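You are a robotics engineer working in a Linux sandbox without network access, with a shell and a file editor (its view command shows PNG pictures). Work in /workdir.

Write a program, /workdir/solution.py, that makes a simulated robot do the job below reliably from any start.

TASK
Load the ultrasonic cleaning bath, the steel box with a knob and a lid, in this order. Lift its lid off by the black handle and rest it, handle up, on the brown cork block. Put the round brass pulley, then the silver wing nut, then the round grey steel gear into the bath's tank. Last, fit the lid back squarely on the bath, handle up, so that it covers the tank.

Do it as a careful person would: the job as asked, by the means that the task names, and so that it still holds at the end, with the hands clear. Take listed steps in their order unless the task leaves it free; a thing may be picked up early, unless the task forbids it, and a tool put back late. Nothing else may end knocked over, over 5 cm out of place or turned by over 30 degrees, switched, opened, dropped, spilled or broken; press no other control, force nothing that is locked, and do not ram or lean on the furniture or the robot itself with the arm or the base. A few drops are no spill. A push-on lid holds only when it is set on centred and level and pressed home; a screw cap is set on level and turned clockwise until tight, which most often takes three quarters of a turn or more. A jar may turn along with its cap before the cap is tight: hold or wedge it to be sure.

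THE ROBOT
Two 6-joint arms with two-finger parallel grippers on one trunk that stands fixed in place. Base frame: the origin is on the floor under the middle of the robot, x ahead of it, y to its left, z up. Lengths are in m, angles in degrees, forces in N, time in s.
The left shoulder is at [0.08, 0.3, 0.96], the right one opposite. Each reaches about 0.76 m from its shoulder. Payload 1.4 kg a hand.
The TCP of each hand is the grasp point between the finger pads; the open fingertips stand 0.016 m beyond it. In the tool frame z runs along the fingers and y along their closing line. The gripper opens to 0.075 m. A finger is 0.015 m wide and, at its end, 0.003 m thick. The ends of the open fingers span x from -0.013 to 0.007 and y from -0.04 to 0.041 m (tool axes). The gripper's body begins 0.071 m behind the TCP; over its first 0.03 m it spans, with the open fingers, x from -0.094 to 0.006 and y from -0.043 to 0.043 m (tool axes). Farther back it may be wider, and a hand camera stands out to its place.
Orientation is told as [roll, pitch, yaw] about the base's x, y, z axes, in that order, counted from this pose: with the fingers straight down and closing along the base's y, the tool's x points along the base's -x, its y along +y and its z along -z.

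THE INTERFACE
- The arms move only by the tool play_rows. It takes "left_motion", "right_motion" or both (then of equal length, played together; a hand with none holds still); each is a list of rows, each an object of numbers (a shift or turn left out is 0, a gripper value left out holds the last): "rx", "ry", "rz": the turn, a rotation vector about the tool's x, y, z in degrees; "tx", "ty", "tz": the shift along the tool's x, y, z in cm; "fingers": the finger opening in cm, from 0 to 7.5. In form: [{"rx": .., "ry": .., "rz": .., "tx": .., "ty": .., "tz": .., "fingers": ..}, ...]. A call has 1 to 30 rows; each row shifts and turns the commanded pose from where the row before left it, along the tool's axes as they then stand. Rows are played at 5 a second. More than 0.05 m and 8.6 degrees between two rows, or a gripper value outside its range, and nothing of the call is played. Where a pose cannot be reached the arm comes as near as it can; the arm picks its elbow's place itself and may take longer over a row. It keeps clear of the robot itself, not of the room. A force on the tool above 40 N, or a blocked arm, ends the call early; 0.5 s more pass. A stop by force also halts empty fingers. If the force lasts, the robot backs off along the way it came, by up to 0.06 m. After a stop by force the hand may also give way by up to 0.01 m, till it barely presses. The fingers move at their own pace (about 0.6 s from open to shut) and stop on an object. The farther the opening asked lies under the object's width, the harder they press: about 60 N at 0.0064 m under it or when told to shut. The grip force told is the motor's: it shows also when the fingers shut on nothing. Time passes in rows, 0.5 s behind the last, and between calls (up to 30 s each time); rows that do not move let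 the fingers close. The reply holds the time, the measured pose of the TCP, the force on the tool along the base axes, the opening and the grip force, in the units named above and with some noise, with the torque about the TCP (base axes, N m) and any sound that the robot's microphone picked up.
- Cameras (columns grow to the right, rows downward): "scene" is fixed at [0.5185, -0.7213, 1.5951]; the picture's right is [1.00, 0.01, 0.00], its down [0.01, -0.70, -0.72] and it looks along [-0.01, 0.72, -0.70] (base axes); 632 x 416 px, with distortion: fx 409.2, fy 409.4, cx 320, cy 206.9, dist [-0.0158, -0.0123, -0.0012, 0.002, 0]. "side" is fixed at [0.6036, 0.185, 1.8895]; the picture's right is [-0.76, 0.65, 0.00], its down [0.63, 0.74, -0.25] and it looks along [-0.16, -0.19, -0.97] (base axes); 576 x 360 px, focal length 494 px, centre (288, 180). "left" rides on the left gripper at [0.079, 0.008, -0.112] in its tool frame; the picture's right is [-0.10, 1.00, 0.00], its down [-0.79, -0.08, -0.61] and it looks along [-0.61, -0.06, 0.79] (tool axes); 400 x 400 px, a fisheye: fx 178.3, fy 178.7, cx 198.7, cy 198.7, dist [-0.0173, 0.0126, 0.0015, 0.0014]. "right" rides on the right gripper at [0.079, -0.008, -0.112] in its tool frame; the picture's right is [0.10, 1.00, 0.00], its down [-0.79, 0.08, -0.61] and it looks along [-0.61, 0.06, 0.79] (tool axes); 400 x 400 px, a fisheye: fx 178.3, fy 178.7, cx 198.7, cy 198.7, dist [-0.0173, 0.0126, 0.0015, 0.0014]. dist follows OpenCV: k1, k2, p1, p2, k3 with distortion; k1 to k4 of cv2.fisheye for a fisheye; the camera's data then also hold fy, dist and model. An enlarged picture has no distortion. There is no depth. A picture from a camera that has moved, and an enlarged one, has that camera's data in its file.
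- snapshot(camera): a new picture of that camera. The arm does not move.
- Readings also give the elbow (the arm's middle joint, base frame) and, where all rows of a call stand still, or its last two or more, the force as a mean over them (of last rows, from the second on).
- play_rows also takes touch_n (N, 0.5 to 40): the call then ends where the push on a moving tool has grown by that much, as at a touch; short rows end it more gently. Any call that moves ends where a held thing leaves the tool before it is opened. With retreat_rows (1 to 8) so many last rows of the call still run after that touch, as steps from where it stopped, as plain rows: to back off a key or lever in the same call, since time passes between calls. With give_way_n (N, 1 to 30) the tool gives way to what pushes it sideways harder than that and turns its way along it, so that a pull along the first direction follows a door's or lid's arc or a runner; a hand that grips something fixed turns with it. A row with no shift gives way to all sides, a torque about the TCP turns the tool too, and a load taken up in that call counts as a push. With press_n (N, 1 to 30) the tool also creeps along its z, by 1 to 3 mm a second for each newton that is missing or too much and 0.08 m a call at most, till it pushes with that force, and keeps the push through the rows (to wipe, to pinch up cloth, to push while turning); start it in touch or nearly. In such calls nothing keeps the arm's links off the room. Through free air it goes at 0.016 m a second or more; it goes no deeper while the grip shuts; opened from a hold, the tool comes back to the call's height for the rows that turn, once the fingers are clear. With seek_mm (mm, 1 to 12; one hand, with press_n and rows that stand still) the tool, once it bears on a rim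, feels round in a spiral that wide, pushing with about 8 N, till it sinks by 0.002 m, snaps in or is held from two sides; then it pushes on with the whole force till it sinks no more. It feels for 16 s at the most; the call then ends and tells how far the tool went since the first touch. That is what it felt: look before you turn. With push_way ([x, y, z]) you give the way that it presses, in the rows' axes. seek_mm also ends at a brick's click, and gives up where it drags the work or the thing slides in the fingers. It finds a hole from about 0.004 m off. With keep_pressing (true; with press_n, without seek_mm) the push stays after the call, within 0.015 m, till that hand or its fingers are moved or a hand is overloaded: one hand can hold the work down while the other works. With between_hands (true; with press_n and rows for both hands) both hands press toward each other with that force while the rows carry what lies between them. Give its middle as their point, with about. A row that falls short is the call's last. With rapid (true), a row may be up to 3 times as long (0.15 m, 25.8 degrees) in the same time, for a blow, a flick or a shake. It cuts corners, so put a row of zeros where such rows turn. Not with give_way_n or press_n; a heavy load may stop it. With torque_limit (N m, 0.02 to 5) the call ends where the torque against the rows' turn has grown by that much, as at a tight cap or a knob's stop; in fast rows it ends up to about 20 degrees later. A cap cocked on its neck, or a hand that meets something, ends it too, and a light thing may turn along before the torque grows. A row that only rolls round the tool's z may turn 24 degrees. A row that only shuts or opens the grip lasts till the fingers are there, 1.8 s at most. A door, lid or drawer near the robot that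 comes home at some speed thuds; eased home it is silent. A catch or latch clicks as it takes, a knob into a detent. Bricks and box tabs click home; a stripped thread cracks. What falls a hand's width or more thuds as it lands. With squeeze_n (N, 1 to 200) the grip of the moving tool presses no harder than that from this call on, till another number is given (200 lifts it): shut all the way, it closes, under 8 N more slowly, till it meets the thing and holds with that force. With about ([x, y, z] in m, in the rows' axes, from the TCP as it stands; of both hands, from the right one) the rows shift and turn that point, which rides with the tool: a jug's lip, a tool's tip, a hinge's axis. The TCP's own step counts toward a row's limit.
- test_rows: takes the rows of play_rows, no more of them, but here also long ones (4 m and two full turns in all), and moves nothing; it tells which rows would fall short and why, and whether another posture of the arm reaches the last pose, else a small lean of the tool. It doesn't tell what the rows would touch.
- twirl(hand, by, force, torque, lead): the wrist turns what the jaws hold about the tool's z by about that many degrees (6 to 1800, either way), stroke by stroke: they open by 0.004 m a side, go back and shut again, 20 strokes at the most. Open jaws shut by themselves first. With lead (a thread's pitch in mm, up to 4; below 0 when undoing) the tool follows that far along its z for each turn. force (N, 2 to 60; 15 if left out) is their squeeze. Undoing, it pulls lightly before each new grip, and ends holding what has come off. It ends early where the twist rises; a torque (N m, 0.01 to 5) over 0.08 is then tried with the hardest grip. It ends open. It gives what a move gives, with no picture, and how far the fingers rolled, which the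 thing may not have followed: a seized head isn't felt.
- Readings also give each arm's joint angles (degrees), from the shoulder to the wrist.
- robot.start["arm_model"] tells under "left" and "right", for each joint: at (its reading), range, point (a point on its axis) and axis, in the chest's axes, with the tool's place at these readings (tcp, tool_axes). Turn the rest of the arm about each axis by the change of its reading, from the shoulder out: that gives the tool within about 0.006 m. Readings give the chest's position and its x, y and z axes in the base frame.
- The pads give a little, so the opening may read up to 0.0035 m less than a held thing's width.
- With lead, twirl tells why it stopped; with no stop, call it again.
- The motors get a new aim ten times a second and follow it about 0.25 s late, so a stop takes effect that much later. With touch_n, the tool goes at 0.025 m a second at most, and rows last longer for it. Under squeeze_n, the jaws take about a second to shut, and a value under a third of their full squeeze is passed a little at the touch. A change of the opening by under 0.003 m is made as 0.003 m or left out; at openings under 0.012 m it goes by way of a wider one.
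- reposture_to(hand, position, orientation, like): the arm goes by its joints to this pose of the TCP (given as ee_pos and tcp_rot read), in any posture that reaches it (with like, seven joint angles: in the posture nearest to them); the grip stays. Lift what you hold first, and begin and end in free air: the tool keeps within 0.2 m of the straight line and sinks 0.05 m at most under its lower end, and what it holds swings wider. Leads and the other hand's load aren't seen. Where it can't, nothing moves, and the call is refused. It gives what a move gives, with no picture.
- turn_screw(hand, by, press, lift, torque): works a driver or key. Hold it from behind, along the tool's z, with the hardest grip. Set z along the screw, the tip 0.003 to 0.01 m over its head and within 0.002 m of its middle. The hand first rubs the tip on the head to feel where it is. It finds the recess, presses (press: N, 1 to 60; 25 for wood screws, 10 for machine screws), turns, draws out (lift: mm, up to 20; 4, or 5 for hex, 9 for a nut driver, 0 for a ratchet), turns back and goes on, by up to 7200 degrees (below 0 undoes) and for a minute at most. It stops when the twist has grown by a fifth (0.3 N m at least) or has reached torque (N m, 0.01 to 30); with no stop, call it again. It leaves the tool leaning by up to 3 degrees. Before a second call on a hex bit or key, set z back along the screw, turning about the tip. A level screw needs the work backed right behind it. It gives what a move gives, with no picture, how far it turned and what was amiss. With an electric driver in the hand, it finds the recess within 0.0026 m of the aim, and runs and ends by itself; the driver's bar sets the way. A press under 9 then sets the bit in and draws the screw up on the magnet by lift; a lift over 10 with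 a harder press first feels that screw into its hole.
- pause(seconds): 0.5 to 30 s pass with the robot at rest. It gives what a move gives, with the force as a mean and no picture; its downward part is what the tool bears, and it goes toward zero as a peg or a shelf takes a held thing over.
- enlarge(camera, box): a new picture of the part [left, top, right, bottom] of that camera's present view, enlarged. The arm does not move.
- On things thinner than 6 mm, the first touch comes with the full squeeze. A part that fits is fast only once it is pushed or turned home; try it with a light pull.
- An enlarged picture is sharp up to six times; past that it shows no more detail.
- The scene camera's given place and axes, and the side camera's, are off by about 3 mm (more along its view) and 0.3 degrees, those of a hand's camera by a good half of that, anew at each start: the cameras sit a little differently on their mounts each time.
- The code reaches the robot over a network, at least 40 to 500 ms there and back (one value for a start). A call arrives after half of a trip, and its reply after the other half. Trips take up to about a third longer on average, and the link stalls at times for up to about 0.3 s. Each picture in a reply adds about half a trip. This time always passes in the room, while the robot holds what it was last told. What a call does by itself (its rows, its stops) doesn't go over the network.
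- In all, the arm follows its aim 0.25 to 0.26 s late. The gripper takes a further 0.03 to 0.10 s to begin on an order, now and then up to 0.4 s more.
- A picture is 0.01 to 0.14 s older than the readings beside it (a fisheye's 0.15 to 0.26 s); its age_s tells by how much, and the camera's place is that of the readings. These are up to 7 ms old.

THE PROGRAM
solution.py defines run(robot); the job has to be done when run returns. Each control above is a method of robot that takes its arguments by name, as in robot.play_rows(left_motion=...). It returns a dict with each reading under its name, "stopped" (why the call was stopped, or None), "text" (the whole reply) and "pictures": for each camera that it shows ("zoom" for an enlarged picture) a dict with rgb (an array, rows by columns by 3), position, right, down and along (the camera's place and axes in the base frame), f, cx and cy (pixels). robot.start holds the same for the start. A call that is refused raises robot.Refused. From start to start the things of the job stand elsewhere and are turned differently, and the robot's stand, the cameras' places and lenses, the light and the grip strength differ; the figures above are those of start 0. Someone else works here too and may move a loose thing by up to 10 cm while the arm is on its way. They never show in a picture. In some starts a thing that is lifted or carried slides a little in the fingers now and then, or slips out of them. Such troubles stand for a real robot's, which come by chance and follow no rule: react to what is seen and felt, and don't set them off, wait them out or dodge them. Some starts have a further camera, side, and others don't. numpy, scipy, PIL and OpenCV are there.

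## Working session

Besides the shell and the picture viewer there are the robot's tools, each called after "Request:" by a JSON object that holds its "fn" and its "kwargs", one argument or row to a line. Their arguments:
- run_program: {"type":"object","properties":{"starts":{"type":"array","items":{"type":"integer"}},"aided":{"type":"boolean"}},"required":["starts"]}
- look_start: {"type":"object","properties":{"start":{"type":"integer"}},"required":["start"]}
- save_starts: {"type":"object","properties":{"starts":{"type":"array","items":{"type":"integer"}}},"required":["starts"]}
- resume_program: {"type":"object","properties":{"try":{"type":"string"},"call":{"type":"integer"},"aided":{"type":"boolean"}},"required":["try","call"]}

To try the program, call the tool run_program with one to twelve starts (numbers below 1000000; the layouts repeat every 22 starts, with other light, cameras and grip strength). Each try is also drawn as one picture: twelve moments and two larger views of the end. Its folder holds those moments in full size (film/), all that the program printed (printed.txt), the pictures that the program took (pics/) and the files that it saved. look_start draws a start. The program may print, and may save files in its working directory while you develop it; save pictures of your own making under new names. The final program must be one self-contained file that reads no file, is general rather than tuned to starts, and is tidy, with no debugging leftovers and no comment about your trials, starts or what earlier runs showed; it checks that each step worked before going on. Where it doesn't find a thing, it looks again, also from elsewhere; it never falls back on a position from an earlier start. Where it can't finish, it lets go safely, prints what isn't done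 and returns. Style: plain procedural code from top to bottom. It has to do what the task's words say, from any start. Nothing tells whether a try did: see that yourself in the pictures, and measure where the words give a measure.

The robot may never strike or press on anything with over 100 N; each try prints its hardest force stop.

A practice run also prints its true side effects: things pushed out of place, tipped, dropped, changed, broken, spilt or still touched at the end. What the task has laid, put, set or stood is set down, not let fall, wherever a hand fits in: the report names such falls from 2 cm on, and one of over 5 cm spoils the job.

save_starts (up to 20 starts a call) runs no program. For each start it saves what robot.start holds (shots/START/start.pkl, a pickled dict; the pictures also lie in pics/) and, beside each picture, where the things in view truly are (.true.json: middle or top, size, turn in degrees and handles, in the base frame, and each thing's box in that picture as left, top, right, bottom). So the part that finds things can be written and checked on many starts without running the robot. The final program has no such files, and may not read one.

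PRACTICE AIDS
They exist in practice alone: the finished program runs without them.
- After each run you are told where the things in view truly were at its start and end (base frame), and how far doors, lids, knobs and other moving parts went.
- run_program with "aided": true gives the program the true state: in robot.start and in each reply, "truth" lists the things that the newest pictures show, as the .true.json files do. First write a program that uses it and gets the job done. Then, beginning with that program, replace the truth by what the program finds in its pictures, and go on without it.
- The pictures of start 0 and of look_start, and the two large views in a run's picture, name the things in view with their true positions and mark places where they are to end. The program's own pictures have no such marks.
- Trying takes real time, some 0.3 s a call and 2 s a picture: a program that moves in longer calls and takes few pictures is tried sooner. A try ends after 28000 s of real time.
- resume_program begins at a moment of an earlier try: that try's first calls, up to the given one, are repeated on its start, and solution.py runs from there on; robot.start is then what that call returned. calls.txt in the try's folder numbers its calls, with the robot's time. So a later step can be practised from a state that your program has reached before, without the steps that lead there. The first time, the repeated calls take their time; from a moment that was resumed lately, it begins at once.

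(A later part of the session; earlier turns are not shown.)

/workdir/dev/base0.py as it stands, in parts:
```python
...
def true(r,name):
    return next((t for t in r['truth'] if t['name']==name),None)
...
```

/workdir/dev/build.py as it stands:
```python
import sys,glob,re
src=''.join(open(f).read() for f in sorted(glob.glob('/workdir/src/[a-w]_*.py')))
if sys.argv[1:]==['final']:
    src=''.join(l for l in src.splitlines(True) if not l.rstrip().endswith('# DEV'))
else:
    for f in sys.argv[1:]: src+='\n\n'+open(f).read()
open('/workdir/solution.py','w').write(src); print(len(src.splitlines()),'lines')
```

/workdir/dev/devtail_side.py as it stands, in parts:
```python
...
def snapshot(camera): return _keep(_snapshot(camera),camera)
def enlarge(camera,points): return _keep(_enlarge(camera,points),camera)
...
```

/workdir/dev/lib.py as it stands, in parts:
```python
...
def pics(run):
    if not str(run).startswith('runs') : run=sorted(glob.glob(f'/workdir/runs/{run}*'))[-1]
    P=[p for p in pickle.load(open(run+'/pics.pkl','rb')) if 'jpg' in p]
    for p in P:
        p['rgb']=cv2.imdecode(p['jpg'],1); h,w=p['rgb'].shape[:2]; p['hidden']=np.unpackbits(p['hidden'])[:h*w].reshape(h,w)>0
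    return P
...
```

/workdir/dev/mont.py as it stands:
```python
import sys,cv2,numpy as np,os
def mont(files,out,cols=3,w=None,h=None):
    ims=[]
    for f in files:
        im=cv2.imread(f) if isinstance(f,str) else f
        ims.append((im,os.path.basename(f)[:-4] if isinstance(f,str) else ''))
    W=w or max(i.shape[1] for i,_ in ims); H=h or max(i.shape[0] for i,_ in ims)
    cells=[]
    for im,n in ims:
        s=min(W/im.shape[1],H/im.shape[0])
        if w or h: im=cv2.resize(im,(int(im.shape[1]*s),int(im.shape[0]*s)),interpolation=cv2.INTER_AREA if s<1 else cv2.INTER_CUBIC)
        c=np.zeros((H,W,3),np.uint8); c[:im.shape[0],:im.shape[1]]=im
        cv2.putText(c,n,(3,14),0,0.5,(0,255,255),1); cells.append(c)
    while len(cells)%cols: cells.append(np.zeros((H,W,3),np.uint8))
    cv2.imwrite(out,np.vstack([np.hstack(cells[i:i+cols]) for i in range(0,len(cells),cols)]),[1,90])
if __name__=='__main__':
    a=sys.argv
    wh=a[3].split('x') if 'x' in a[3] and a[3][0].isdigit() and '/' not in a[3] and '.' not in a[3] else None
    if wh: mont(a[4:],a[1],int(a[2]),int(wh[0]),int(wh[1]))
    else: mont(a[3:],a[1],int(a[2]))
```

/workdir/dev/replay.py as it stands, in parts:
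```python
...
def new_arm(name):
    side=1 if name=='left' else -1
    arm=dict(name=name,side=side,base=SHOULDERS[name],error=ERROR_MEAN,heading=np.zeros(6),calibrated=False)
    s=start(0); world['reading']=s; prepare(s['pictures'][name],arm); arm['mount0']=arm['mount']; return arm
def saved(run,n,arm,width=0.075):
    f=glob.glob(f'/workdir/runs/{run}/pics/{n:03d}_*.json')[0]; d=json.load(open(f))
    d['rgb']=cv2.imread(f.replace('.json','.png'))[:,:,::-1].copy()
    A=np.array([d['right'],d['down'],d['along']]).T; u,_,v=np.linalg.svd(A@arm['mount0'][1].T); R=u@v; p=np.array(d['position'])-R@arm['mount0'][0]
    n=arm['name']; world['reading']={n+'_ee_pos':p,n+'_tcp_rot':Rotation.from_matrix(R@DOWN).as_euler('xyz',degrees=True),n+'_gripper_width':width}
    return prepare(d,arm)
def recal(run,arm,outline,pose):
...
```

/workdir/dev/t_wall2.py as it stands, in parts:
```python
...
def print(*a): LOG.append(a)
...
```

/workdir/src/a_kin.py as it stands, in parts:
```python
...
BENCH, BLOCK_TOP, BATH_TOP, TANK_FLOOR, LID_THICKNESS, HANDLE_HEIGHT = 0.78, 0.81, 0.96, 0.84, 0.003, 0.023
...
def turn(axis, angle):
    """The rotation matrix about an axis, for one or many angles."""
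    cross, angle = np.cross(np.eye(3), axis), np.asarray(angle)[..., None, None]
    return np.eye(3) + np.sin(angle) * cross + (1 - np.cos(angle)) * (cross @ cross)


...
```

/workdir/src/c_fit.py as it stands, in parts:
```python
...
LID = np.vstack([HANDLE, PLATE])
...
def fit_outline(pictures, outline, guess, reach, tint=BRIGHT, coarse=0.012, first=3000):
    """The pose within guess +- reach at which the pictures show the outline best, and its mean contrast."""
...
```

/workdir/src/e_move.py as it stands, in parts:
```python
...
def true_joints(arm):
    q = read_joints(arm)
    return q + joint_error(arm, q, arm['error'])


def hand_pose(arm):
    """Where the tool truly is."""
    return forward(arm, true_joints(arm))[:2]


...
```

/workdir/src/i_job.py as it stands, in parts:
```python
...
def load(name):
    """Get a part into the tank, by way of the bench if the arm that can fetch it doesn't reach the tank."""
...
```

View /workdir/dev/o.jpg

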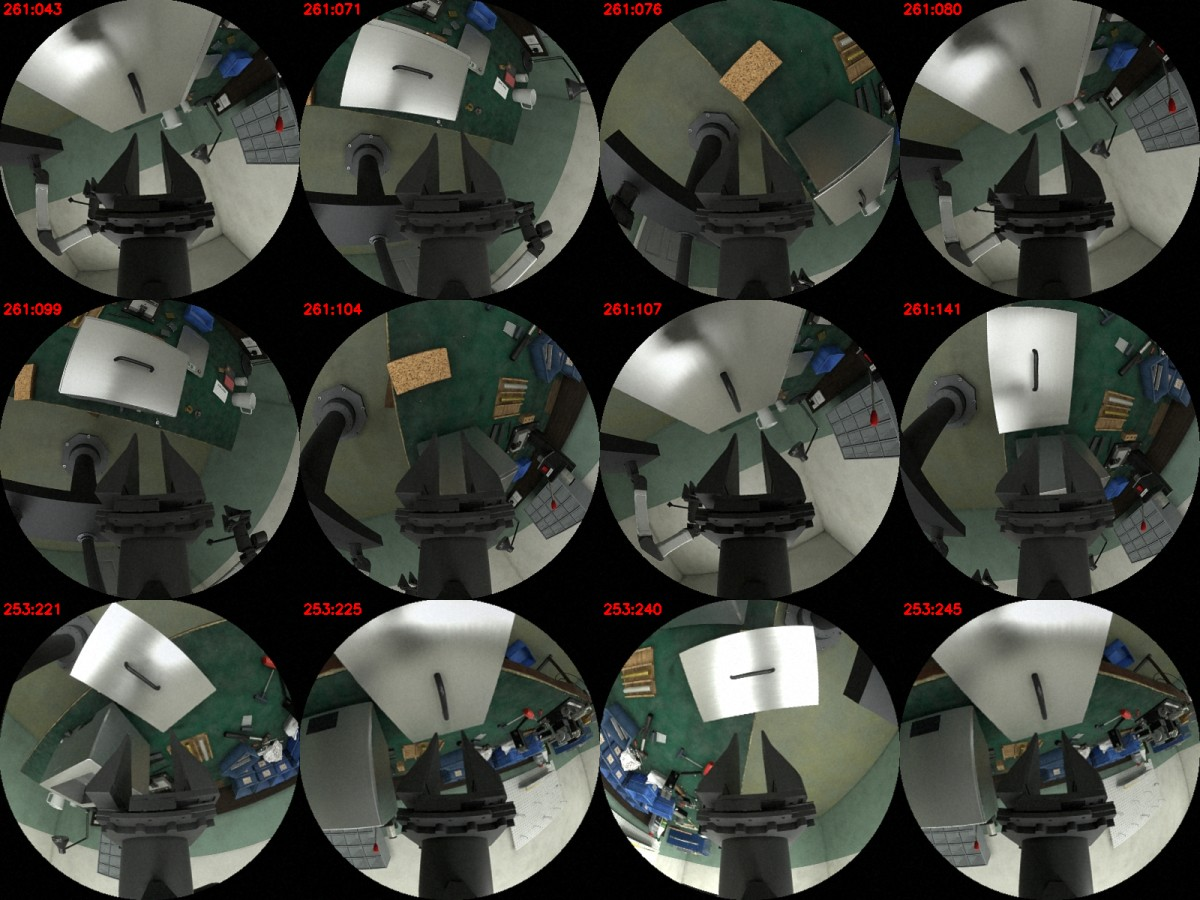

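```bash
cd /workdir && cat > solution.py <<'E'
def run(robot):
    s=robot.start
    print({k:s[k] for k in ('left_ee_pos','left_tcp_rot','left_gripper_width','left_grasp_force','left_contact_force','stopped')})
    robot.enlarge(camera='left',box=[130,130,290,290])
    import numpy as np
    for c in ('scene','side'):
        p=robot.snapshot(camera=c)['pictures'][c]
        d=np.array([0.571,-0.018,0.985])-p['position']; d=np.array([p['right'],p['down'],p['along']])@d
        u,v=p['cx']+p['f']*d[0]/d[2],p['cy']+p['f']*d[1]/d[2]
        robot.enlarge(camera=c,box=[int(u-40),int(v-40),int(u+40),int(v+40)])
E
```

```text
(no output)
```

Request:
{"fn": "resume_program", "kwargs": {
  "try": "029_start261",
  "call": 39
}}

```text
start 261: the program ran to its end; ended at 101 s after 5 calls; force stops 0; side effects: bath lid is still touched; picture: runs/030_start261/film.png
truly, at the start (base frame, m): bath lid middle [0.571, -0.018, 0.976], turned -87.0 degrees; sanding block middle [0.511, 0.286, 0.795], turned 11.0 degrees; brass pulley middle [0.576, -0.337, 0.79], turned -118.0 degrees; wing nut middle [0.479, -0.208, 0.79], turned 44.0 degrees; steel gear middle [0.574, -0.397, 0.789], turned -75.0 degrees; ultrasonic bath middle [0.583, -0.017, 0.87], turned -87.0 degrees; ultrasonic bath power button middle [0.498, -0.116, 0.806], slid to -0.0 (shut 0.0, open 0.002); ultrasonic bath timer knob middle [0.488, -0.056, 0.812], turned to 0.0 degrees (shut 0.0, open 270.0); large screwdriver middle [0.594, 0.543, 0.792], turned -112.0 degrees; bath plug middle [0.701, -0.2, 0.8], turned -93.0 degrees; t-handle key middle [0.645, 0.485, 0.784], turned -35.0 degrees; bath cord middle [0.678, -0.121, 0.807]; small screwdriver middle [0.589, 0.606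, 0.786], turned -128.0 degrees; digital scale tare button middle [0.759, -0.33, 0.799], slid to -0.0 (shut 0.0, open 0.002); black lever middle [0.655, 0.552, 0.787], turned -162.0 degrees; sheet offcut middle [0.746, 0.405, 0.781], turned -90.0 degrees
truly, at the end (base frame, m): bath lid middle [0.571, -0.018, 0.976], turned -87.0 degrees; sanding block middle [0.511, 0.286, 0.795], turned 11.0 degrees; brass pulley middle [0.576, -0.337, 0.79], turned -118.0 degrees; wing nut middle [0.479, -0.208, 0.79], turned 44.0 degrees; steel gear middle [0.574, -0.397, 0.789], turned -75.0 degrees; ultrasonic bath middle [0.583, -0.017, 0.87], turned -87.0 degrees; ultrasonic bath timer knob middle [0.488, -0.056, 0.812], turned to 0.0 degrees (shut 0.0, open 270.0); ultrasonic bath power button middle [0.498, -0.116, 0.806], slid to -0.0 (shut 0.0, open 0.002); bath cord middle [0.678, -0.121, 0.807]; emery stick middle [0.741, -0.005, 0.785], turned 85.0 degrees; bath plug middle [0.701, -0.2, 0.8], turned -93.0 degrees; hand file middle [0.788, -0.014, 0.791], turned 94.0 degrees; drill switch middle [0.889, 0.0, 0.972], turned to 0.0 degrees (shut 0.0, open 24.0); drill lever middle [0.886, -0.045, 1.043], turned to -0.0 degrees (shut 0.0, open 72.0); table clamp screw middle [0.857, 0.0, 0.816], turned to 0.0 degrees (shut 0.0, open 360.0); centre punch middle [0.834, 0.065, 0.783], turned -79.0 degrees
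truly, parts that move: ultrasonic bath power button slides from 0 (shut) to 2 (open) mm: -0 at the start, -0 to -0 on the way, -0 at the end; ultrasonic bath timer knob turns from 0 (shut) to 270 (open) degrees: 0 at the start, 0 to 0 on the way, 0 at the end; digital scale tare button slides from 0 (shut) to 2 (open) mm: -0 at the start, -0 to -0 on the way, -0 at the end; feed handwheel turns from 0 (shut) to 360 (open) degrees: 0 at the start, 0 to 0 on the way, 0 at the end; tailstock handwheel turns from 0 (shut) to 360 (open) degrees: -0 at the start, -0 to -0 on the way, -0 at the end; cross slide handwheel turns from 0 (shut) to 360 (open) degrees: -0 at the start, -0 to -0 on the way, -0 at the end; drill lever turns from 0 (shut) to 72 (open) degrees: -0 at the start, -0 to -0 on the way, -0 at the end; drill switch turns from 0 (shut) to 24 (open) degrees: 0 at the start, 0 to 0 on the way, 0 at the end
{'left_ee_pos': [0.5694, -0.0147, 0.9997], 'left_tcp_rot': [32.8, -44.6, -113.1], 'left_gripper_width': 0.0072, 'left_grasp_force': 57.4, 'left_contact_force': [1.7, 0.1, 1.6], 'stopped': None}
```

Request:
{"fn": "resume_program", "kwargs": {
  "try": "029_start261",
  "call": 70
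}}

```text
start 261: the program ran to its end; ended at 171 s after 5 calls; force stops 0; side effects: bath lid is still touched; picture: runs/031_start261/film.png
truly, at the start (base frame, m): bath lid middle [0.571, -0.018, 0.976], turned -87.0 degrees; sanding block middle [0.511, 0.286, 0.795], turned 11.0 degrees; brass pulley middle [0.576, -0.337, 0.79], turned -118.0 degrees; wing nut middle [0.479, -0.208, 0.79], turned 44.0 degrees; steel gear middle [0.574, -0.397, 0.789], turned -75.0 degrees; ultrasonic bath middle [0.583, -0.017, 0.87], turned -87.0 degrees; ultrasonic bath power button middle [0.498, -0.116, 0.806], slid to -0.0 (shut 0.0, open 0.002); ultrasonic bath timer knob middle [0.488, -0.056, 0.812], turned to 0.0 degrees (shut 0.0, open 270.0); large screwdriver middle [0.594, 0.543, 0.792], turned -112.0 degrees; bath plug middle [0.701, -0.2, 0.8], turned -93.0 degrees; t-handle key middle [0.645, 0.485, 0.784], turned -35.0 degrees; bath cord middle [0.678, -0.121, 0.807]; small screwdriver middle [0.589, 0.606, 0.786], turned -128.0 degrees; digital scale tare button middle [0.759, -0.33, 0.799], slid to -0.0 (shut 0.0, open 0.002); black lever middle [0.655, 0.552, 0.787], turned -162.0 degrees; sheet offcut middle [0.746, 0.405, 0.781], turned -90.0 degrees
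truly, at the end (base frame, m): bath lid middle [0.57, -0.014, 0.976], turned -86.0 degrees; sanding block middle [0.511, 0.286, 0.795], turned 11.0 degrees; brass pulley middle [0.576, -0.337, 0.79], turned -118.0 degrees; wing nut middle [0.479, -0.208, 0.79], turned 44.0 degrees; steel gear middle [0.574, -0.397, 0.789], turned -75.0 degrees; ultrasonic bath middle [0.583, -0.017, 0.87], turned -87.0 degrees; ultrasonic bath timer knob middle [0.488, -0.056, 0.812], turned to 0.0 degrees (shut 0.0, open 270.0); bath cord middle [0.678, -0.121, 0.807]; emery stick middle [0.741, -0.005, 0.785], turned 85.0 degrees; bath plug middle [0.701, -0.2, 0.8], turned -93.0 degrees; hand file middle [0.788, -0.014, 0.791], turned 94.0 degrees; drill switch middle [0.889, 0.0, 0.972], turned to 0.0 degrees (shut 0.0, open 24.0); drill lever middle [0.886, -0.045, 1.043], turned to -0.0 degrees (shut 0.0, open 72.0); table clamp screw middle [0.857, 0.0, 0.816], turned to 0.0 degrees (shut 0.0, open 360.0); centre punch middle [0.834, 0.065, 0.783], turned -79.0 degrees; drill quill middle [0.92, 0.0, 0.948], slid to -0.0 (shut 0.0, open 0.036)
truly, parts that move: ultrasonic bath power button slides from 0 (shut) to 2 (open) mm: -0 at the start, -0 to -0 on the way, -0 at the end; ultrasonic bath timer knob turns from 0 (shut) to 270 (open) degrees: 0 at the start, 0 to 0 on the way, 0 at the end; digital scale tare button slides from 0 (shut) to 2 (open) mm: -0 at the start, -0 to -0 on the way, -0 at the end; drill switch turns from 0 (shut) to 24 (open) degrees: 0 at the start, 0 to 0 on the way, 0 at the end; drill lever turns from 0 (shut) to 72 (open) degrees: -0 at the start, -0 to -0 on the way, -0 at the end; table clamp screw turns from 0 (shut) to 360 (open) degrees: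 0 at the start, 0 to 0 on the way, 0 at the end; drill quill slides from 0 (shut) to 36 (open) mm: -0 at the start, -0 to -0 on the way, -0 at the end
{'left_ee_pos': [0.5628, -0.0113, 1.0121], 'left_tcp_rot': [39.7, -41.1, -117.1], 'left_gripper_width': 0.0068, 'left_grasp_force': 57.4, 'left_contact_force': [-5.7, 3.2, -0.4], 'stopped': None}
```

```bash
cd /workdir && cp dev/final_v3.py solution.py && python3 - <<'E'
import glob,cv2,sys
sys.path.insert(0,'dev')
from mont import mont
ims=[cv2.imread(f) for r in ('030','031') for f in sorted(glob.glob(f'runs/{r}_start261/pics/*_zoom.png'))[-3:]]
mont(ims,'dev/o.jpg',3,400,400)
E
grep -n "^LID\b\|^HANDLE\b\|^HANDLE =\|^LID =" -A2 src/c_fit.py
```

```text
17:HANDLE = np.vstack([stroke(BAR, -1, 0.0045), stroke(BAR[::-1], -1, 0.0045)])
18-PLATE = stroke(rectangle(0.131, 0.084, 0, 0.022))
19:LID = np.vstack([HANDLE, PLATE])
20-RIM = np.vstack([stroke(rectangle(0.135, 0.088, 0, 0.022)), stroke(rectangle(0.107, 0.06, 0, 0.022), -1)])
21-BLOCK = stroke(rectangle(0.055, 0.031, -0.015, 0.008), rise=0.015)
```

View /workdir/dev/o.jpg

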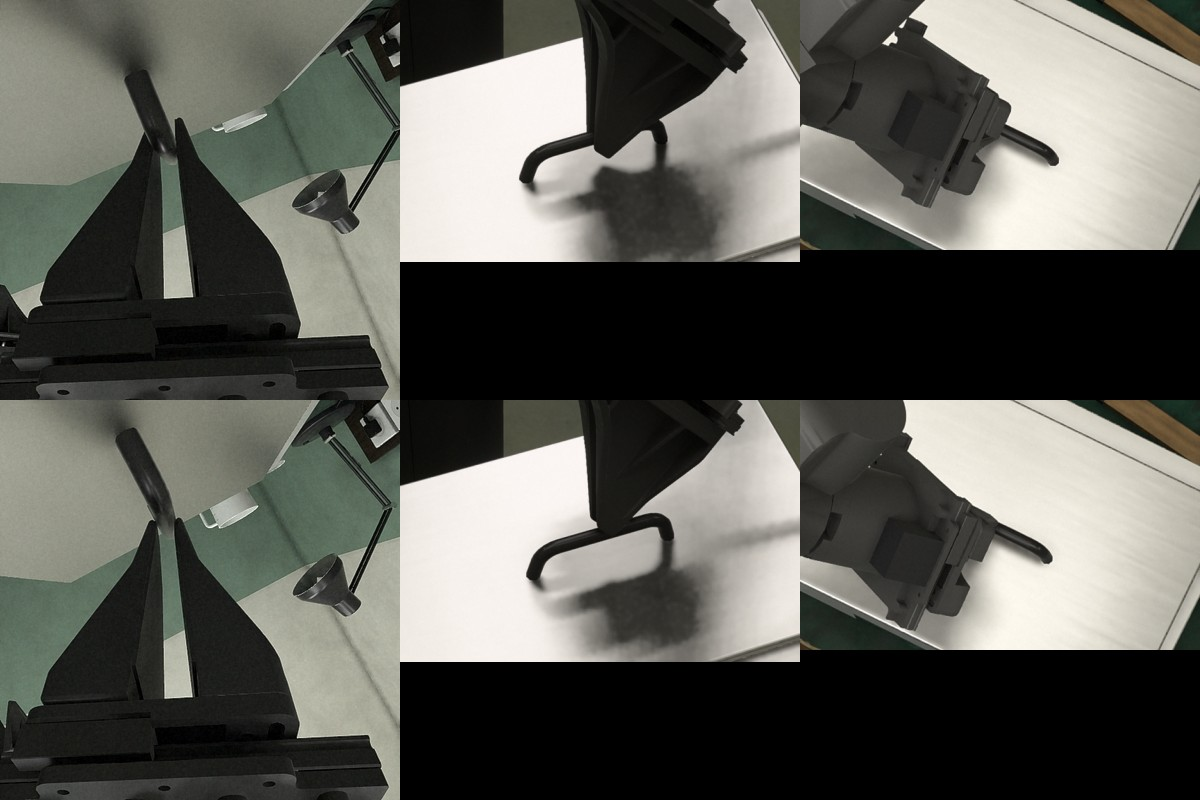

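```bash
cd /workdir && cat > /tmp/t261.py <<'E'
exec(open('/workdir/dev/replay.py').read())
run='029_start261'; true=np.array([0.571,-0.018,0.963,np.radians(-87),0,0])
arm=new_arm('left'); recal(run,arm,LID,true); K=[1000,1000,1000,57.3,57.3,57.3]
levels = np.array([BENCH, BLOCK_TOP, BATH_TOP]) + LID_THICKNESS
for n in (71,99):
  picture=saved(run,n,arm,0.026)
  for rep in range(4):
    lid=true+[0,0,0,0,0,0]
    fits = [fit_outline([picture], LID, np.r_[lid[:2], z, lid[3], 0, 0], [0.12, 0.12, 0, 1.6, 0, 0], first=20000) for z in levels]
    flat, flat_score = max(fits, key=lambda fit: fit[1])
    free, free_score = fit_outline([picture], LID, flat, [0.04, 0.04, 0.05, 0.2, 0.45, 0.45], first=30000)
    print(n,(flat-true)*K,round(flat_score,2),(free-true)*K,round(free_score,2))
for n in (43,80,107):
    picture=saved(run,n,arm,0.026); p,R=hand_pose(arm)
    seen,s=fit_outline([picture],LID,true,[0.02,0.02,0.015,0.06,0,0],coarse=0.006)
    print(n,'hand',(p-true[:3])*1000,np.degrees(true_joints(arm)),'seen',(seen-true)*K,round(s,2))
E
python3 /tmp/t261.py
```

```text
recal 508 0.38
71 [-1.1  2.5  0.   1.   0.   0. ] 0.45 [-1.2  3.2 10.4  0.8  7.6  0.5] 0.5
71 [-1.4  3.4  0.   0.7  0.   0. ] 0.45 [-1.4  3.3 10.9  1.1  6.9  0.9] 0.5
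71 [-0.9  3.4  0.   0.9  0.   0. ] 0.45 [-1.1  2.7 10.6  0.8  7.5  0.6] 0.5
71 [-1.   3.9  0.   1.1  0.   0. ] 0.45 [-1.8  3.6 11.5  0.8  6.9  0.6] 0.5
99 [ 8.1 -0.   0.   0.7  0.   0. ] 0.45 [6.6 0.8 5.2 0.1 1.1 0.4] 0.51
99 [ 8.2 -0.4  0.   1.2  0.   0. ] 0.44 [ 6.7  1.7  4.5 -0.1  1.6 -0.4] 0.51
99 [ 8.1 -0.5  0.   0.6  0.   0. ] 0.45 [6.6 1.6 5.1 0.4 1.7 0. ] 0.51
99 [ 8.2 -0.9  0.   0.6  0.   0. ] 0.45 [7.1 0.9 4.6 0.1 1.8 0.6] 0.51
43 hand [-8.3 18.4 75.9] [ 24.6  44.6  40.4  55.9  54.8 -56.7] seen [0.2 7.4 5.1 0.7 0.  0. ] 0.29
80 hand [-15.3  20.   86. ] [ 26.1  35.4  55.6  45.1  59.4 -58. ] seen [-2.7  6.4  3.   1.3  0.   0. ] 0.31
107 hand [ 2.  16.6 78.2] [ 24.7  44.6  40.9  52.9  56.2 -56.9] seen [7.1 4.6 2.7 0.6 0.  0. ] 0.34
```

```bash
cd /workdir && cat > dev/t_tilt.py <<'E'
exec(open('/workdir/dev/replay.py').read())
import re
cases=[]
for run in sorted(glob.glob('/workdir/runs/01[6-9]*')+glob.glob('/workdir/runs/02[038]*')):
    calls=[int(m) for m in re.findall(r'\[(\d+) [\d]+\]   lid \[',open(run+'/dev.txt').read())]
    for p in pics(run[9:]):
        if p['call'] in calls and p.get('model')=='fisheye': cases.append((f"{run[14:]}:{p['call']}",p,p['things']['lid']))
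part=int(sys.argv[1]); rng=np.random.default_rng(part); out=[]
levels = np.array([BENCH, BLOCK_TOP, BATH_TOP]) + LID_THICKNESS
def both(picture,lid):
    fits = [fit_outline([picture], LID, np.r_[lid[:2], z, lid[3], 0, 0], [0.12, 0.12, 0, 1.6, 0, 0], first=20000) for z in levels]
    flat, fs = max(fits, key=lambda fit: fit[1])
    free, gs = fit_outline([picture], LID, flat, [0.04, 0.04, 0.05, 0.2, 0.45, 0.45], first=30000)
    return flat,[fs,gs,np.degrees(np.abs(free[4:]).max()),(free[2]-flat[2])*1000]
for tag,p,lid in cases[part::2][:34]:
    flat,a=both(p,lid); row=[a]
    for t in (10,18):
        R=turn(turn(Z,flat[3])@(X if rng.random()<0.5 else Y)*rng.choice([-1,1]),np.radians(t))
        q=dict(p,position=flat[:3]+R@(p['position']-flat[:3])-0.008*Z,axes=R@p['axes']); row.append(both(q,flat)[1])
    out.append(row)
np.save(f'/tmp/tilt{part}.npy',out)
E
(timeout 560 python3 dev/t_tilt.py 0 & timeout 560 python3 dev/t_tilt.py 1; wait); python3 - <<'E'
import numpy as np,glob,re
np.set_printoptions(precision=2,suppress=True,linewidth=200)
o=np.vstack([np.load(f'/tmp/tilt{i}.npy') for i in (0,1)]); print(len(o))
for k,n in enumerate(('flat','10','18')):
    r=o[:,k]; print(n,'flat score',np.percentile(r[:,0],[0,10,50,90,100]),'gain',np.percentile(r[:,1]-r[:,0],[0,10,25,50,90,100]),'tilt',np.percentile(r[:,2],[0,10,50,90,100]))
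    print('   ',[(g,t,((r[:,1]-r[:,0]>g)&(r[:,2]>t)).mean().round(2).item()) for g in (0.03,0.06,0.08,0.1) for t in (5.7,8.6)])
E
```

```text
68
flat flat score [0.41 0.5  0.55 0.6  0.63] gain [-0.    0.    0.01  0.01  0.03  0.09] tilt [0.07 0.28 0.71 1.46 4.07]
    [(0.03, 5.7, 0.0), (0.03, 8.6, 0.0), (0.06, 5.7, 0.0), (0.06, 8.6, 0.0), (0.08, 5.7, 0.0), (0.08, 8.6, 0.0), (0.1, 5.7, 0.0), (0.1, 8.6, 0.0)]
10 flat score [0.27 0.33 0.38 0.41 0.44] gain [0.06 0.17 0.18 0.21 0.25 0.28] tilt [ 5.59  9.03 10.02 10.78 11.7 ]
    [(0.03, 5.7, 0.99), (0.03, 8.6, 0.97), (0.06, 5.7, 0.99), (0.06, 8.6, 0.97), (0.08, 5.7, 0.99), (0.08, 8.6, 0.97), (0.1, 5.7, 0.99), (0.1, 8.6, 0.97)]
18 flat score [0.26 0.29 0.34 0.42 0.44] gain [0.02 0.17 0.19 0.22 0.31 0.35] tilt [ 1.54 17.14 18.06 19.03 20.01]
    [(0.03, 5.7, 0.99), (0.03, 8.6, 0.99), (0.06, 5.7, 0.99), (0.06, 8.6, 0.99), (0.08, 5.7, 0.99), (0.08, 8.6, 0.99), (0.1, 5.7, 0.99), (0.1, 8.6, 0.99)]
```

```bash
cd /workdir && grep -n "free_score > flat_score" -r src/ && diff <(python3 - <<'E'
print(open('solution.py').read(),end='')
E
) dev/final_v3.py && echo same; ls dev src runs | head -120
```

```text
src/h_find.py:98:            world['lid'] = free if np.abs(free[4:]).max() > 0.1 and free_score > flat_score + 0.03 else flat
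same
dev:
ba.py
base0.py
build.py
common.py
devtail.py
devtail_side.py
ed.py
err.py
err2.py
err3.py
feas.py
final_v1.py
final_v2.py
final_v3.py
gt.py
gt_007_start1.pkl
gt_007_start1b.pkl
gt_007_start3.pkl
gt_007_start3b.pkl
gt_007_start4.pkl
gt_007_start4b.pkl
lib.py
lids.py
lids22.jpg
lint.py
log.sh
m_scene0.jpg
m_scene1.jpg
m_side0.jpg
m_side1.jpg
mont.py
o.jpg
o2.jpg
o_007_start1.jpg
o_007_start3.jpg
o_007_start4.jpg
pnp.py
probe0.py
probe1.py
probe2.py
probe3.py
probe4.py
probe5.py
replay.py
sum.sh
t_bench.py
t_cal.py
t_col.py
t_fill.py
t_gain.py
t_lid.py
t_mask.py
t_moved.py
t_nearlid.py
t_patch.py
t_plan.py
t_settle.py
t_tank.py
t_tilt.py
t_trunk.py
t_trunk2.py
t_wall.py
t_wall2.py
tanks.py
tanks22.jpg

runs:
004_start0
005_start3
006_start3
007_start1
007_start3
007_start4
008_start0
008_start2
009_start0
010_start3
011_start3
012_start0
012_start11
012_start6
012_start9
013_start3
014_start0
014_start11
014_start6
014_start9
015_start11
015_start13
015_start14
015_start2
015_start5
015_start7
016_start1
016_start10
016_start13
016_start17
016_start18
016_start8
017_start12
017_start13
017_start15
017_start16
017_start19
017_start8
018_start19
018_start20
018_start21
019_start22
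019_start25
019_start26
019_start28
019_start31
019_start33
019_start36
019_start45
020_start46
020_start49
020_start51
```

```bash
cd /workdir && cat src/h_find.py
```

```text
# ---------------------------------------------------------------- finding things

def look_at(arm, middle, radius, distance):
    """Bring the hand camera over the space round a point; False if it can't get there."""
    q = plan_view(arm, circle(radius, 0, 5)[1:] + middle, distance)
    return q is not None and travel(arm, q)


def hide_bath(picture):
    """The picture with the pixels masked whose rays meet the bath."""
    p, R = poses(world['bath'])
    rays = viewing_rays(picture, np.indices(picture['hidden'].shape[::-1]).T) @ (picture['axes'].T @ R)
    corners = np.array([(-0.137, -0.09, BENCH + 0.005 - p[2]), (0.137, 0.09, 0)])
    meets = (corners - (picture['position'] - p) @ R) / (rays[:, :, None] + 1e-12)
    return dict(picture, hidden=picture['hidden'] | (meets.max(2).min(-1) > np.maximum(meets.min(2).max(-1), 0)))


def find_closed_bath():
    """The lid's pose on the bath. The fixed camera that shows it best is the reference from then on."""
    ahead, reach = [0.52, 0, BATH_TOP + LID_THICKNESS, 0, 0, 0], [0.28, 0.42, 0, 1.7, 0, 0]
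    for cameras in (world['fixed'], world['fixed'] + list(world['arms'])):
        fits = {camera: fit_outline([snapshot(camera)], LID, ahead, reach, first=50000) for camera in cameras}
        world['reference'] = max(world['fixed'], key=lambda camera: fits[camera][1])
        lid, score = max(fits.values(), key=lambda fit: fit[1])
        print('closed', {c: round(f[1], 2) for c, f in fits.items()})  # DEV
        if score > 0.25:
            return lid
        for arm in world['arms'].values():
            p, R = hand_pose(arm)
            follow(arm, [inverse(arm, np.r_[p[:2], 1.03], R), LOOKOUT])
    return None


def refit(outline, pose, reach=0.02):
    """A flat thing's pose near a guess, from an enlarged picture of the reference camera, and how clearly it shows."""
    picture = enlarge(world['reference'], around(pose, 0.16 + reach))
    return fit_outline([picture], outline, pose, [reach, reach, 0, 4 * reach, 0, 0], first=int(200000 * reach))


def find_open_bath(guess):
    """Note the pose of the bath's rim, seen with the arms out of the way. False if it isn't seen."""
    for arm in world['arms'].values():
        park(arm)
    for reach in (0.03, 0.13):
        rim, score = refit(RIM, guess, reach)
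        print('rim', (rim - guess)[:4] * [1000, 1000, 1000, 57.3], round(score, 2))  # DEV
        if score > 0.3:
            world['bath'] = rim
            return True
    return False


def find_block(arm):
    """The pose of the block's top: roughly from the fixed cameras, else by looking round the bath; then from right above."""
    bath = world['bath']
    beside = np.r_[bath[:2] + [-0.04, 0.28], BLOCK_TOP, 0, 0, 0]
    guesses = [fit_outline([hide_bath(picture)], BLOCK, beside, [0.15, 0.2, 0, 1.7, 0, 0], WARM, first=15000)
               for picture in fixed_pictures(around(beside, 0.28))]
    print('  block guesses', [(g[:2] * 1000, round(s, 2)) for g, s in guesses])  # DEV
    spots = [guess[:3] for guess, score in sorted(guesses, key=lambda fit: -fit[1]) if score > 0.27]
    shifts = (-0.05, 0.25), (0, 0.38), (0.08, 0.25), (-0.15, 0.1), (-0.05, -0.26)
    for spot in spots[:1] + [np.r_[bath[:2] + shift, BLOCK_TOP] for shift in shifts]:
        for _ in range(2):
            if not look_at(arm, spot, 0.07, 0.25):
                break
            picture = hide_bath(snapshot(arm['name']))
            block, score = fit_outline([picture], BLOCK, np.r_[spot, 0, 0, 0], [0.15, 0.15, 0, 1.7, 0, 0], WARM, first=15000)
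            warmth = sample(shade(picture, X - Z, 1), project(picture, place(rectangle(0.04, 0.018, 0, 0.01), *poses(block))))
            print('  block', block[:4] * [1000, 1000, 1000, 57.3], round(score, 2), np.sort(warmth)[[2, 12, -3]].astype(float).round(2).tolist())  # DEV
            if score < 0.25 or np.mean(warmth > 0.25) < 0.7:
                break
            if score > 0.35 and np.linalg.norm(block[:3] - spot) < 0.06:
                return block
            spot = block[:3]
    return None


def find_lid(arm):
    """The lid's pose as the arm's own camera sees it: near its last place, or wherever a fixed camera finds it."""
    levels = np.array([BENCH, BLOCK_TOP, BATH_TOP]) + LID_THICKNESS
    for attempt in range(3):
        lid = world['lid']
        if attempt:
            park(arm)
            guess, reach = np.r_[lid[:2], 0.88, 0, 0, 0], [0.25, 0.35, 0.1, 1.7, 0.3, 0.3]
            fits = [fit_outline([snapshot(camera)], LID, guess, reach, first=100000) for camera in world['fixed']]
            lid = max(fits, key=lambda fit: fit[1])[0]
        if not look_at(arm, lid[:3], 0.09, 0.27):
            continue
        picture = snapshot(arm['name'])
        fits = [fit_outline([picture], LID, np.r_[lid[:2], z, lid[3], 0, 0], [0.12, 0.12, 0, 1.6, 0, 0], first=20000) for z in levels]
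        flat, flat_score = max(fits, key=lambda fit: fit[1])
        free, free_score = fit_outline([picture], LID, flat, [0.04, 0.04, 0.05, 0.2, 0.45, 0.45], first=30000)
        print('  lid', flat[:4] * [1000, 1000, 1000, 57.3], round(flat_score, 2), (free - flat) * [1000, 1000, 1000, 57.3, 57.3, 57.3], round(free_score, 2))  # DEV
        if max(flat_score, free_score) > 0.28:
            world['lid'] = free if np.abs(free[4:]).max() > 0.1 and free_score > flat_score + 0.03 else flat
            return world['lid']
    return None


def ground(pose, half_x, half_y):
    """A level grid of points round a pose, a millimetre apart."""
    x, y = np.meshgrid(np.arange(-half_x, half_x, 0.001), np.arange(-half_y, half_y, 0.001))
    return np.stack([x, y, 0 * x], -1) @ turn(Z, pose[3]).T + pose[:3]


def patches(picture, middle, reach):
    """The small things within the arms' reach that stand out from the green mat round a point, as seen from above."""
    grid = ground(np.r_[middle, 0], reach, reach)
    pixels = project(picture, grid)
    blur = max(0.5, 0.0004 * picture['f'] / np.linalg.norm(picture['position'] - middle))
    stark, warm, green = (sample(shade(picture, *mix), pixels) for mix in ((NOT_GREEN, blur), (X - Z, blur), (Y - X, 3 * blur)))
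    if np.isfinite(green).sum() < 500:
        return []
    mat = np.uint8(green > np.clip(np.nanpercentile(green, 90) / 2, 0.08, 0.16))
    mat = cv2.morphologyEx(mat, cv2.MORPH_OPEN, np.ones((9, 9)))
    if not mat.any():
        return []
    bench = cv2.rectangle(np.zeros_like(mat), cv2.boundingRect(mat), 1, -1)
    mask = bench * (stark > np.median(stark[mat > 0]) + 0.65)
    mask = cv2.morphologyEx(mask, cv2.MORPH_CLOSE, cv2.getStructuringElement(cv2.MORPH_ELLIPSE, (5, 5)))
    found = []
    for contour in cv2.findContours(mask, cv2.RETR_EXTERNAL, cv2.CHAIN_APPROX_NONE)[0]:
        inside = cv2.drawContours(np.zeros_like(mask), [contour], 0, 1, -1) > 0
        if 40 < inside.sum() < 2200:
            rows, columns = np.nonzero(inside)
            axes = np.linalg.eigh(np.cov(columns, rows))[1][:, ::-1]
            found.append({'pose': np.r_[grid[rows, columns].mean(0), np.arctan2(axes[1, 0], axes[0, 0]), 0, 0],
                          'size': (np.ptp(np.c_[columns, rows] @ axes, axis=0) + 1) / 1000,
                          'area': inside.sum(), 'warm': np.nanmedian(warm[inside]),
                          'fill': cv2.contourArea(cv2.convexHull(contour)) / max(np.prod(cv2.minAreaRect(contour)[1]), 1)})
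    return [patch for patch in found if np.linalg.norm(list(SHOULDERS.values()) - patch['pose'][:3], axis=1).min() < 0.72]


def unlikeness(name, patch):
    """How much a patch differs from the part, which may have tipped over once it was handled: under 1 for a good likeness."""
    return min(np.linalg.norm([*np.log(1000 * patch['size'] / [length, width]) / [0.35, 0.45], np.log(patch['area'] / area) / 0.9,
                               (patch['warm'] - warm) / 0.25, max(patch['fill'] - fill, 0) / 0.06])
               for length, width, area, warm, fill in PARTS[name][:1 + (name in world['handled'])])


def likeliest(name, found, limit):
    """The patches that might be the part and look no more like another, best first."""
    found = [patch for patch in found
             if unlikeness(name, patch) <= min(limit, *(unlikeness(other, patch) for other in world['waiting']))]
    return sorted(found, key=lambda patch: unlikeness(name, patch))


def bench_spots():
    """Middles of the stretches of bench along the bath's front, nearest to its right first."""
    shifts = (-0.02, -0.26), (-0.12, -0.1), (0, -0.45), (-0.12, 0.15), (-0.02, 0.35)
    return [np.r_[world['bath'][:2] + shift, BENCH + 0.008] for shift in shifts]


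def note_parts(found, limit):
    """Note where these patches show the parts that are still to be loaded and not yet found."""
    for name in world['waiting']:
        for patch in likeliest(name, found, limit)[:1]:
            world['parts'].setdefault(name, patch)
        print('  note', name, [(p['pose'][:2] * 1000, round(unlikeness(name, p), 1)) for p in likeliest(name, found, 2.2)[:3]])  # DEV


def find_part(arm, name):
    """Note the part as seen from right above, and return the camera's place. None if it isn't seen anywhere."""
    for spot in ([world['parts'][name]['pose'][:3]] if name in world['parts'] else []) + bench_spots():
        if not look_at(arm, spot, 0.04, 0.2):
            continue
        overview = patches(hide_bath(snapshot(arm['name'])), spot, 0.2)
        note_parts(overview, 1.0)
        for patch in likeliest(name, overview, 2.2)[:3]:
            middle = patch['pose'][:3]
            within, rays = sight(arm, true_joints(arm), middle)
            if (within[0] < 0.1 or rays[0, 2] > -0.93 * np.linalg.norm(rays)) and not look_at(arm, middle, 0.04, 0.2):
                continue
            picture = enlarge(arm['name'], around(patch['pose'], 0.04, 0.01))
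            found = [] if picture is None else patches(hide_bath(picture), middle, 0.05)
            print('  close', name, [(p['pose'][:4] * [1000, 1000, 1000, 57.3], (p['size'] * 1000).round(), p['area'], round(p['warm'], 2), round(p['fill'], 2), round(unlikeness(name, p), 1)) for p in likeliest(name, found, 9)[:1]])  # DEV
            for part in likeliest(name, found, 1.3)[:1]:
                world['parts'][name] = part
                return picture['position']
    world['parts'].pop(name, None)
    return None


def find_shared_spot(arm, name, part):
    """The part as it would lie on bare mat where both arms can handle it; None if no such place is seen."""
    arms, bath = list(world['arms'].values()), world['bath']
    spots = RNG.uniform([bath[0] - 0.13, -0.3, BENCH, -np.pi, 0, 0], [bath[0] + 0.05, 0.3, BENCH, np.pi, 0, 0], (600, 6))
    spots = spots[gaps(spots[:, :3], obstacles(BENCH - 0.1, (name,))) > 0.06]
    spots = spots[np.argsort(np.max([np.linalg.norm(spots[:, :3] - each['base'], axis=1) for each in arms], 0))]
    disc = np.vstack([circle(radius, 0) for radius in np.arange(0, 0.036, 0.005)])
    for middle in spots[:60:20]:
        if not look_at(arm, middle[:3], 0.05, 0.22):
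            continue
        picture = hide_bath(snapshot(arm['name']))
        stark = sample(shade(picture, NOT_GREEN, 0.7), project(picture, spots[:, None, :3] + disc))
        near = np.linalg.norm((spots - middle)[:, :2], axis=1) < 0.12
        bare = near & (np.abs(stark - np.nanpercentile(stark[near], 35)).max(1) < 0.5)
        print('  shared', middle[:2], near.sum(), bare.sum())  # DEV
        for spot in spots[bare][:8]:
            moved = dict(part, pose=spot + [0, 0, 0.008, 0, 0, 0])
            if all(plan_pick(each, name, moved) for each in arms):
                return moved
    return None


def tank_floor():
    return ground(world['bath'] + [0, 0, TANK_FLOOR + 0.008 - BATH_TOP, 0, 0, 0], 0.107, 0.06)


def look_into_tank(arm, view):
    """The tank's floor as the hand camera sees it from the joints view; None if the arm can't get there."""
    if view is None or not travel(arm, view):
        return None
    settle(arm, view)
    seen, score = fit_outline([snapshot(arm['name'])], RIM, world['bath'], [0.03, 0.03, 0, 0.1, 0, 0], first=8000)  # DEV
    print('  rim', (seen - world['bath'])[:4] * [1000, 1000, 1000, 57.3], round(score, 2))  # DEV
    picture = enlarge(arm['name'], tank_floor()[::17, ::19].reshape(-1, 3))
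    return None if picture is None else sample(shade(picture, BRIGHT, 0.8), project(picture, tank_floor()))


def newcomer(before, after):
    """Where the tank's floor shows a thing that wasn't there before; None if it shows none."""
    if before is None or after is None:
        return None
    after, nearby = after - np.nanmedian(after - before), np.ones((5, 5))
    changed = np.maximum(after - cv2.dilate(before, nearby), cv2.erode(before, nearby) - after) > 0.08
    area = cv2.boxFilter(np.float32(changed), -1, (31, 31), normalize=False, borderType=cv2.BORDER_CONSTANT)
    print('  newcomer', area.max(), changed.sum())  # DEV
    _P.append(dict(floors=(before, after)))  # DEV
    return tank_floor()[area > 0.9 * area.max()].mean(0) if area.max() > 130 else None


def off_ray(point, camera, target):
    """How far a point lies from the ray that leads from a camera to a target."""
    return np.linalg.norm(np.cross(point - camera, target - camera)) / np.linalg.norm(target - camera)


def cross_rays(pose, cameras, points):
    """The pose, shifted to where a ray from afar and a surer one from nearby meet, at about its own height."""
    weights, total = [np.outer(Z, Z) / 0.003 ** 2], Z * pose[2] / 0.003 ** 2
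    for camera, point, spread in zip(cameras, points, (0.002, 0.0007)):
        ray = (point - camera) / np.linalg.norm(point - camera)
        weights.append((np.eye(3) - np.outer(ray, ray)) / spread ** 2)
        total = total + weights[-1] @ point
    return np.r_[np.linalg.solve(sum(weights), total), pose[3:]]
```

```bash
cd /workdir && sed -i 's/free_score > flat_score + 0.03/free_score > flat_score + 0.1/' src/h_find.py && python3 dev/build.py final && python3 dev/lint.py; cp solution.py dev/final_v4.py; diff dev/final_v3.py dev/final_v4.py; wc -l solution.py
```

```text
1379 lines
unused top {'run'}
longest 134 0
no doc ['flip', 'read_joints', 'true_joints', 'opening', 'set_fingers', 'park', 'snapshot', 'pick_opening', 'tank_floor', 'go_straight', 'holds_handle', 'release_lid', 'carry_part', 'run']
881c881
<             world['lid'] = free if np.abs(free[4:]).max() > 0.1 and free_score > flat_score + 0.03 else flat
---
>             world['lid'] = free if np.abs(free[4:]).max() > 0.1 and free_score > flat_score + 0.1 else flat
1379 solution.py
```

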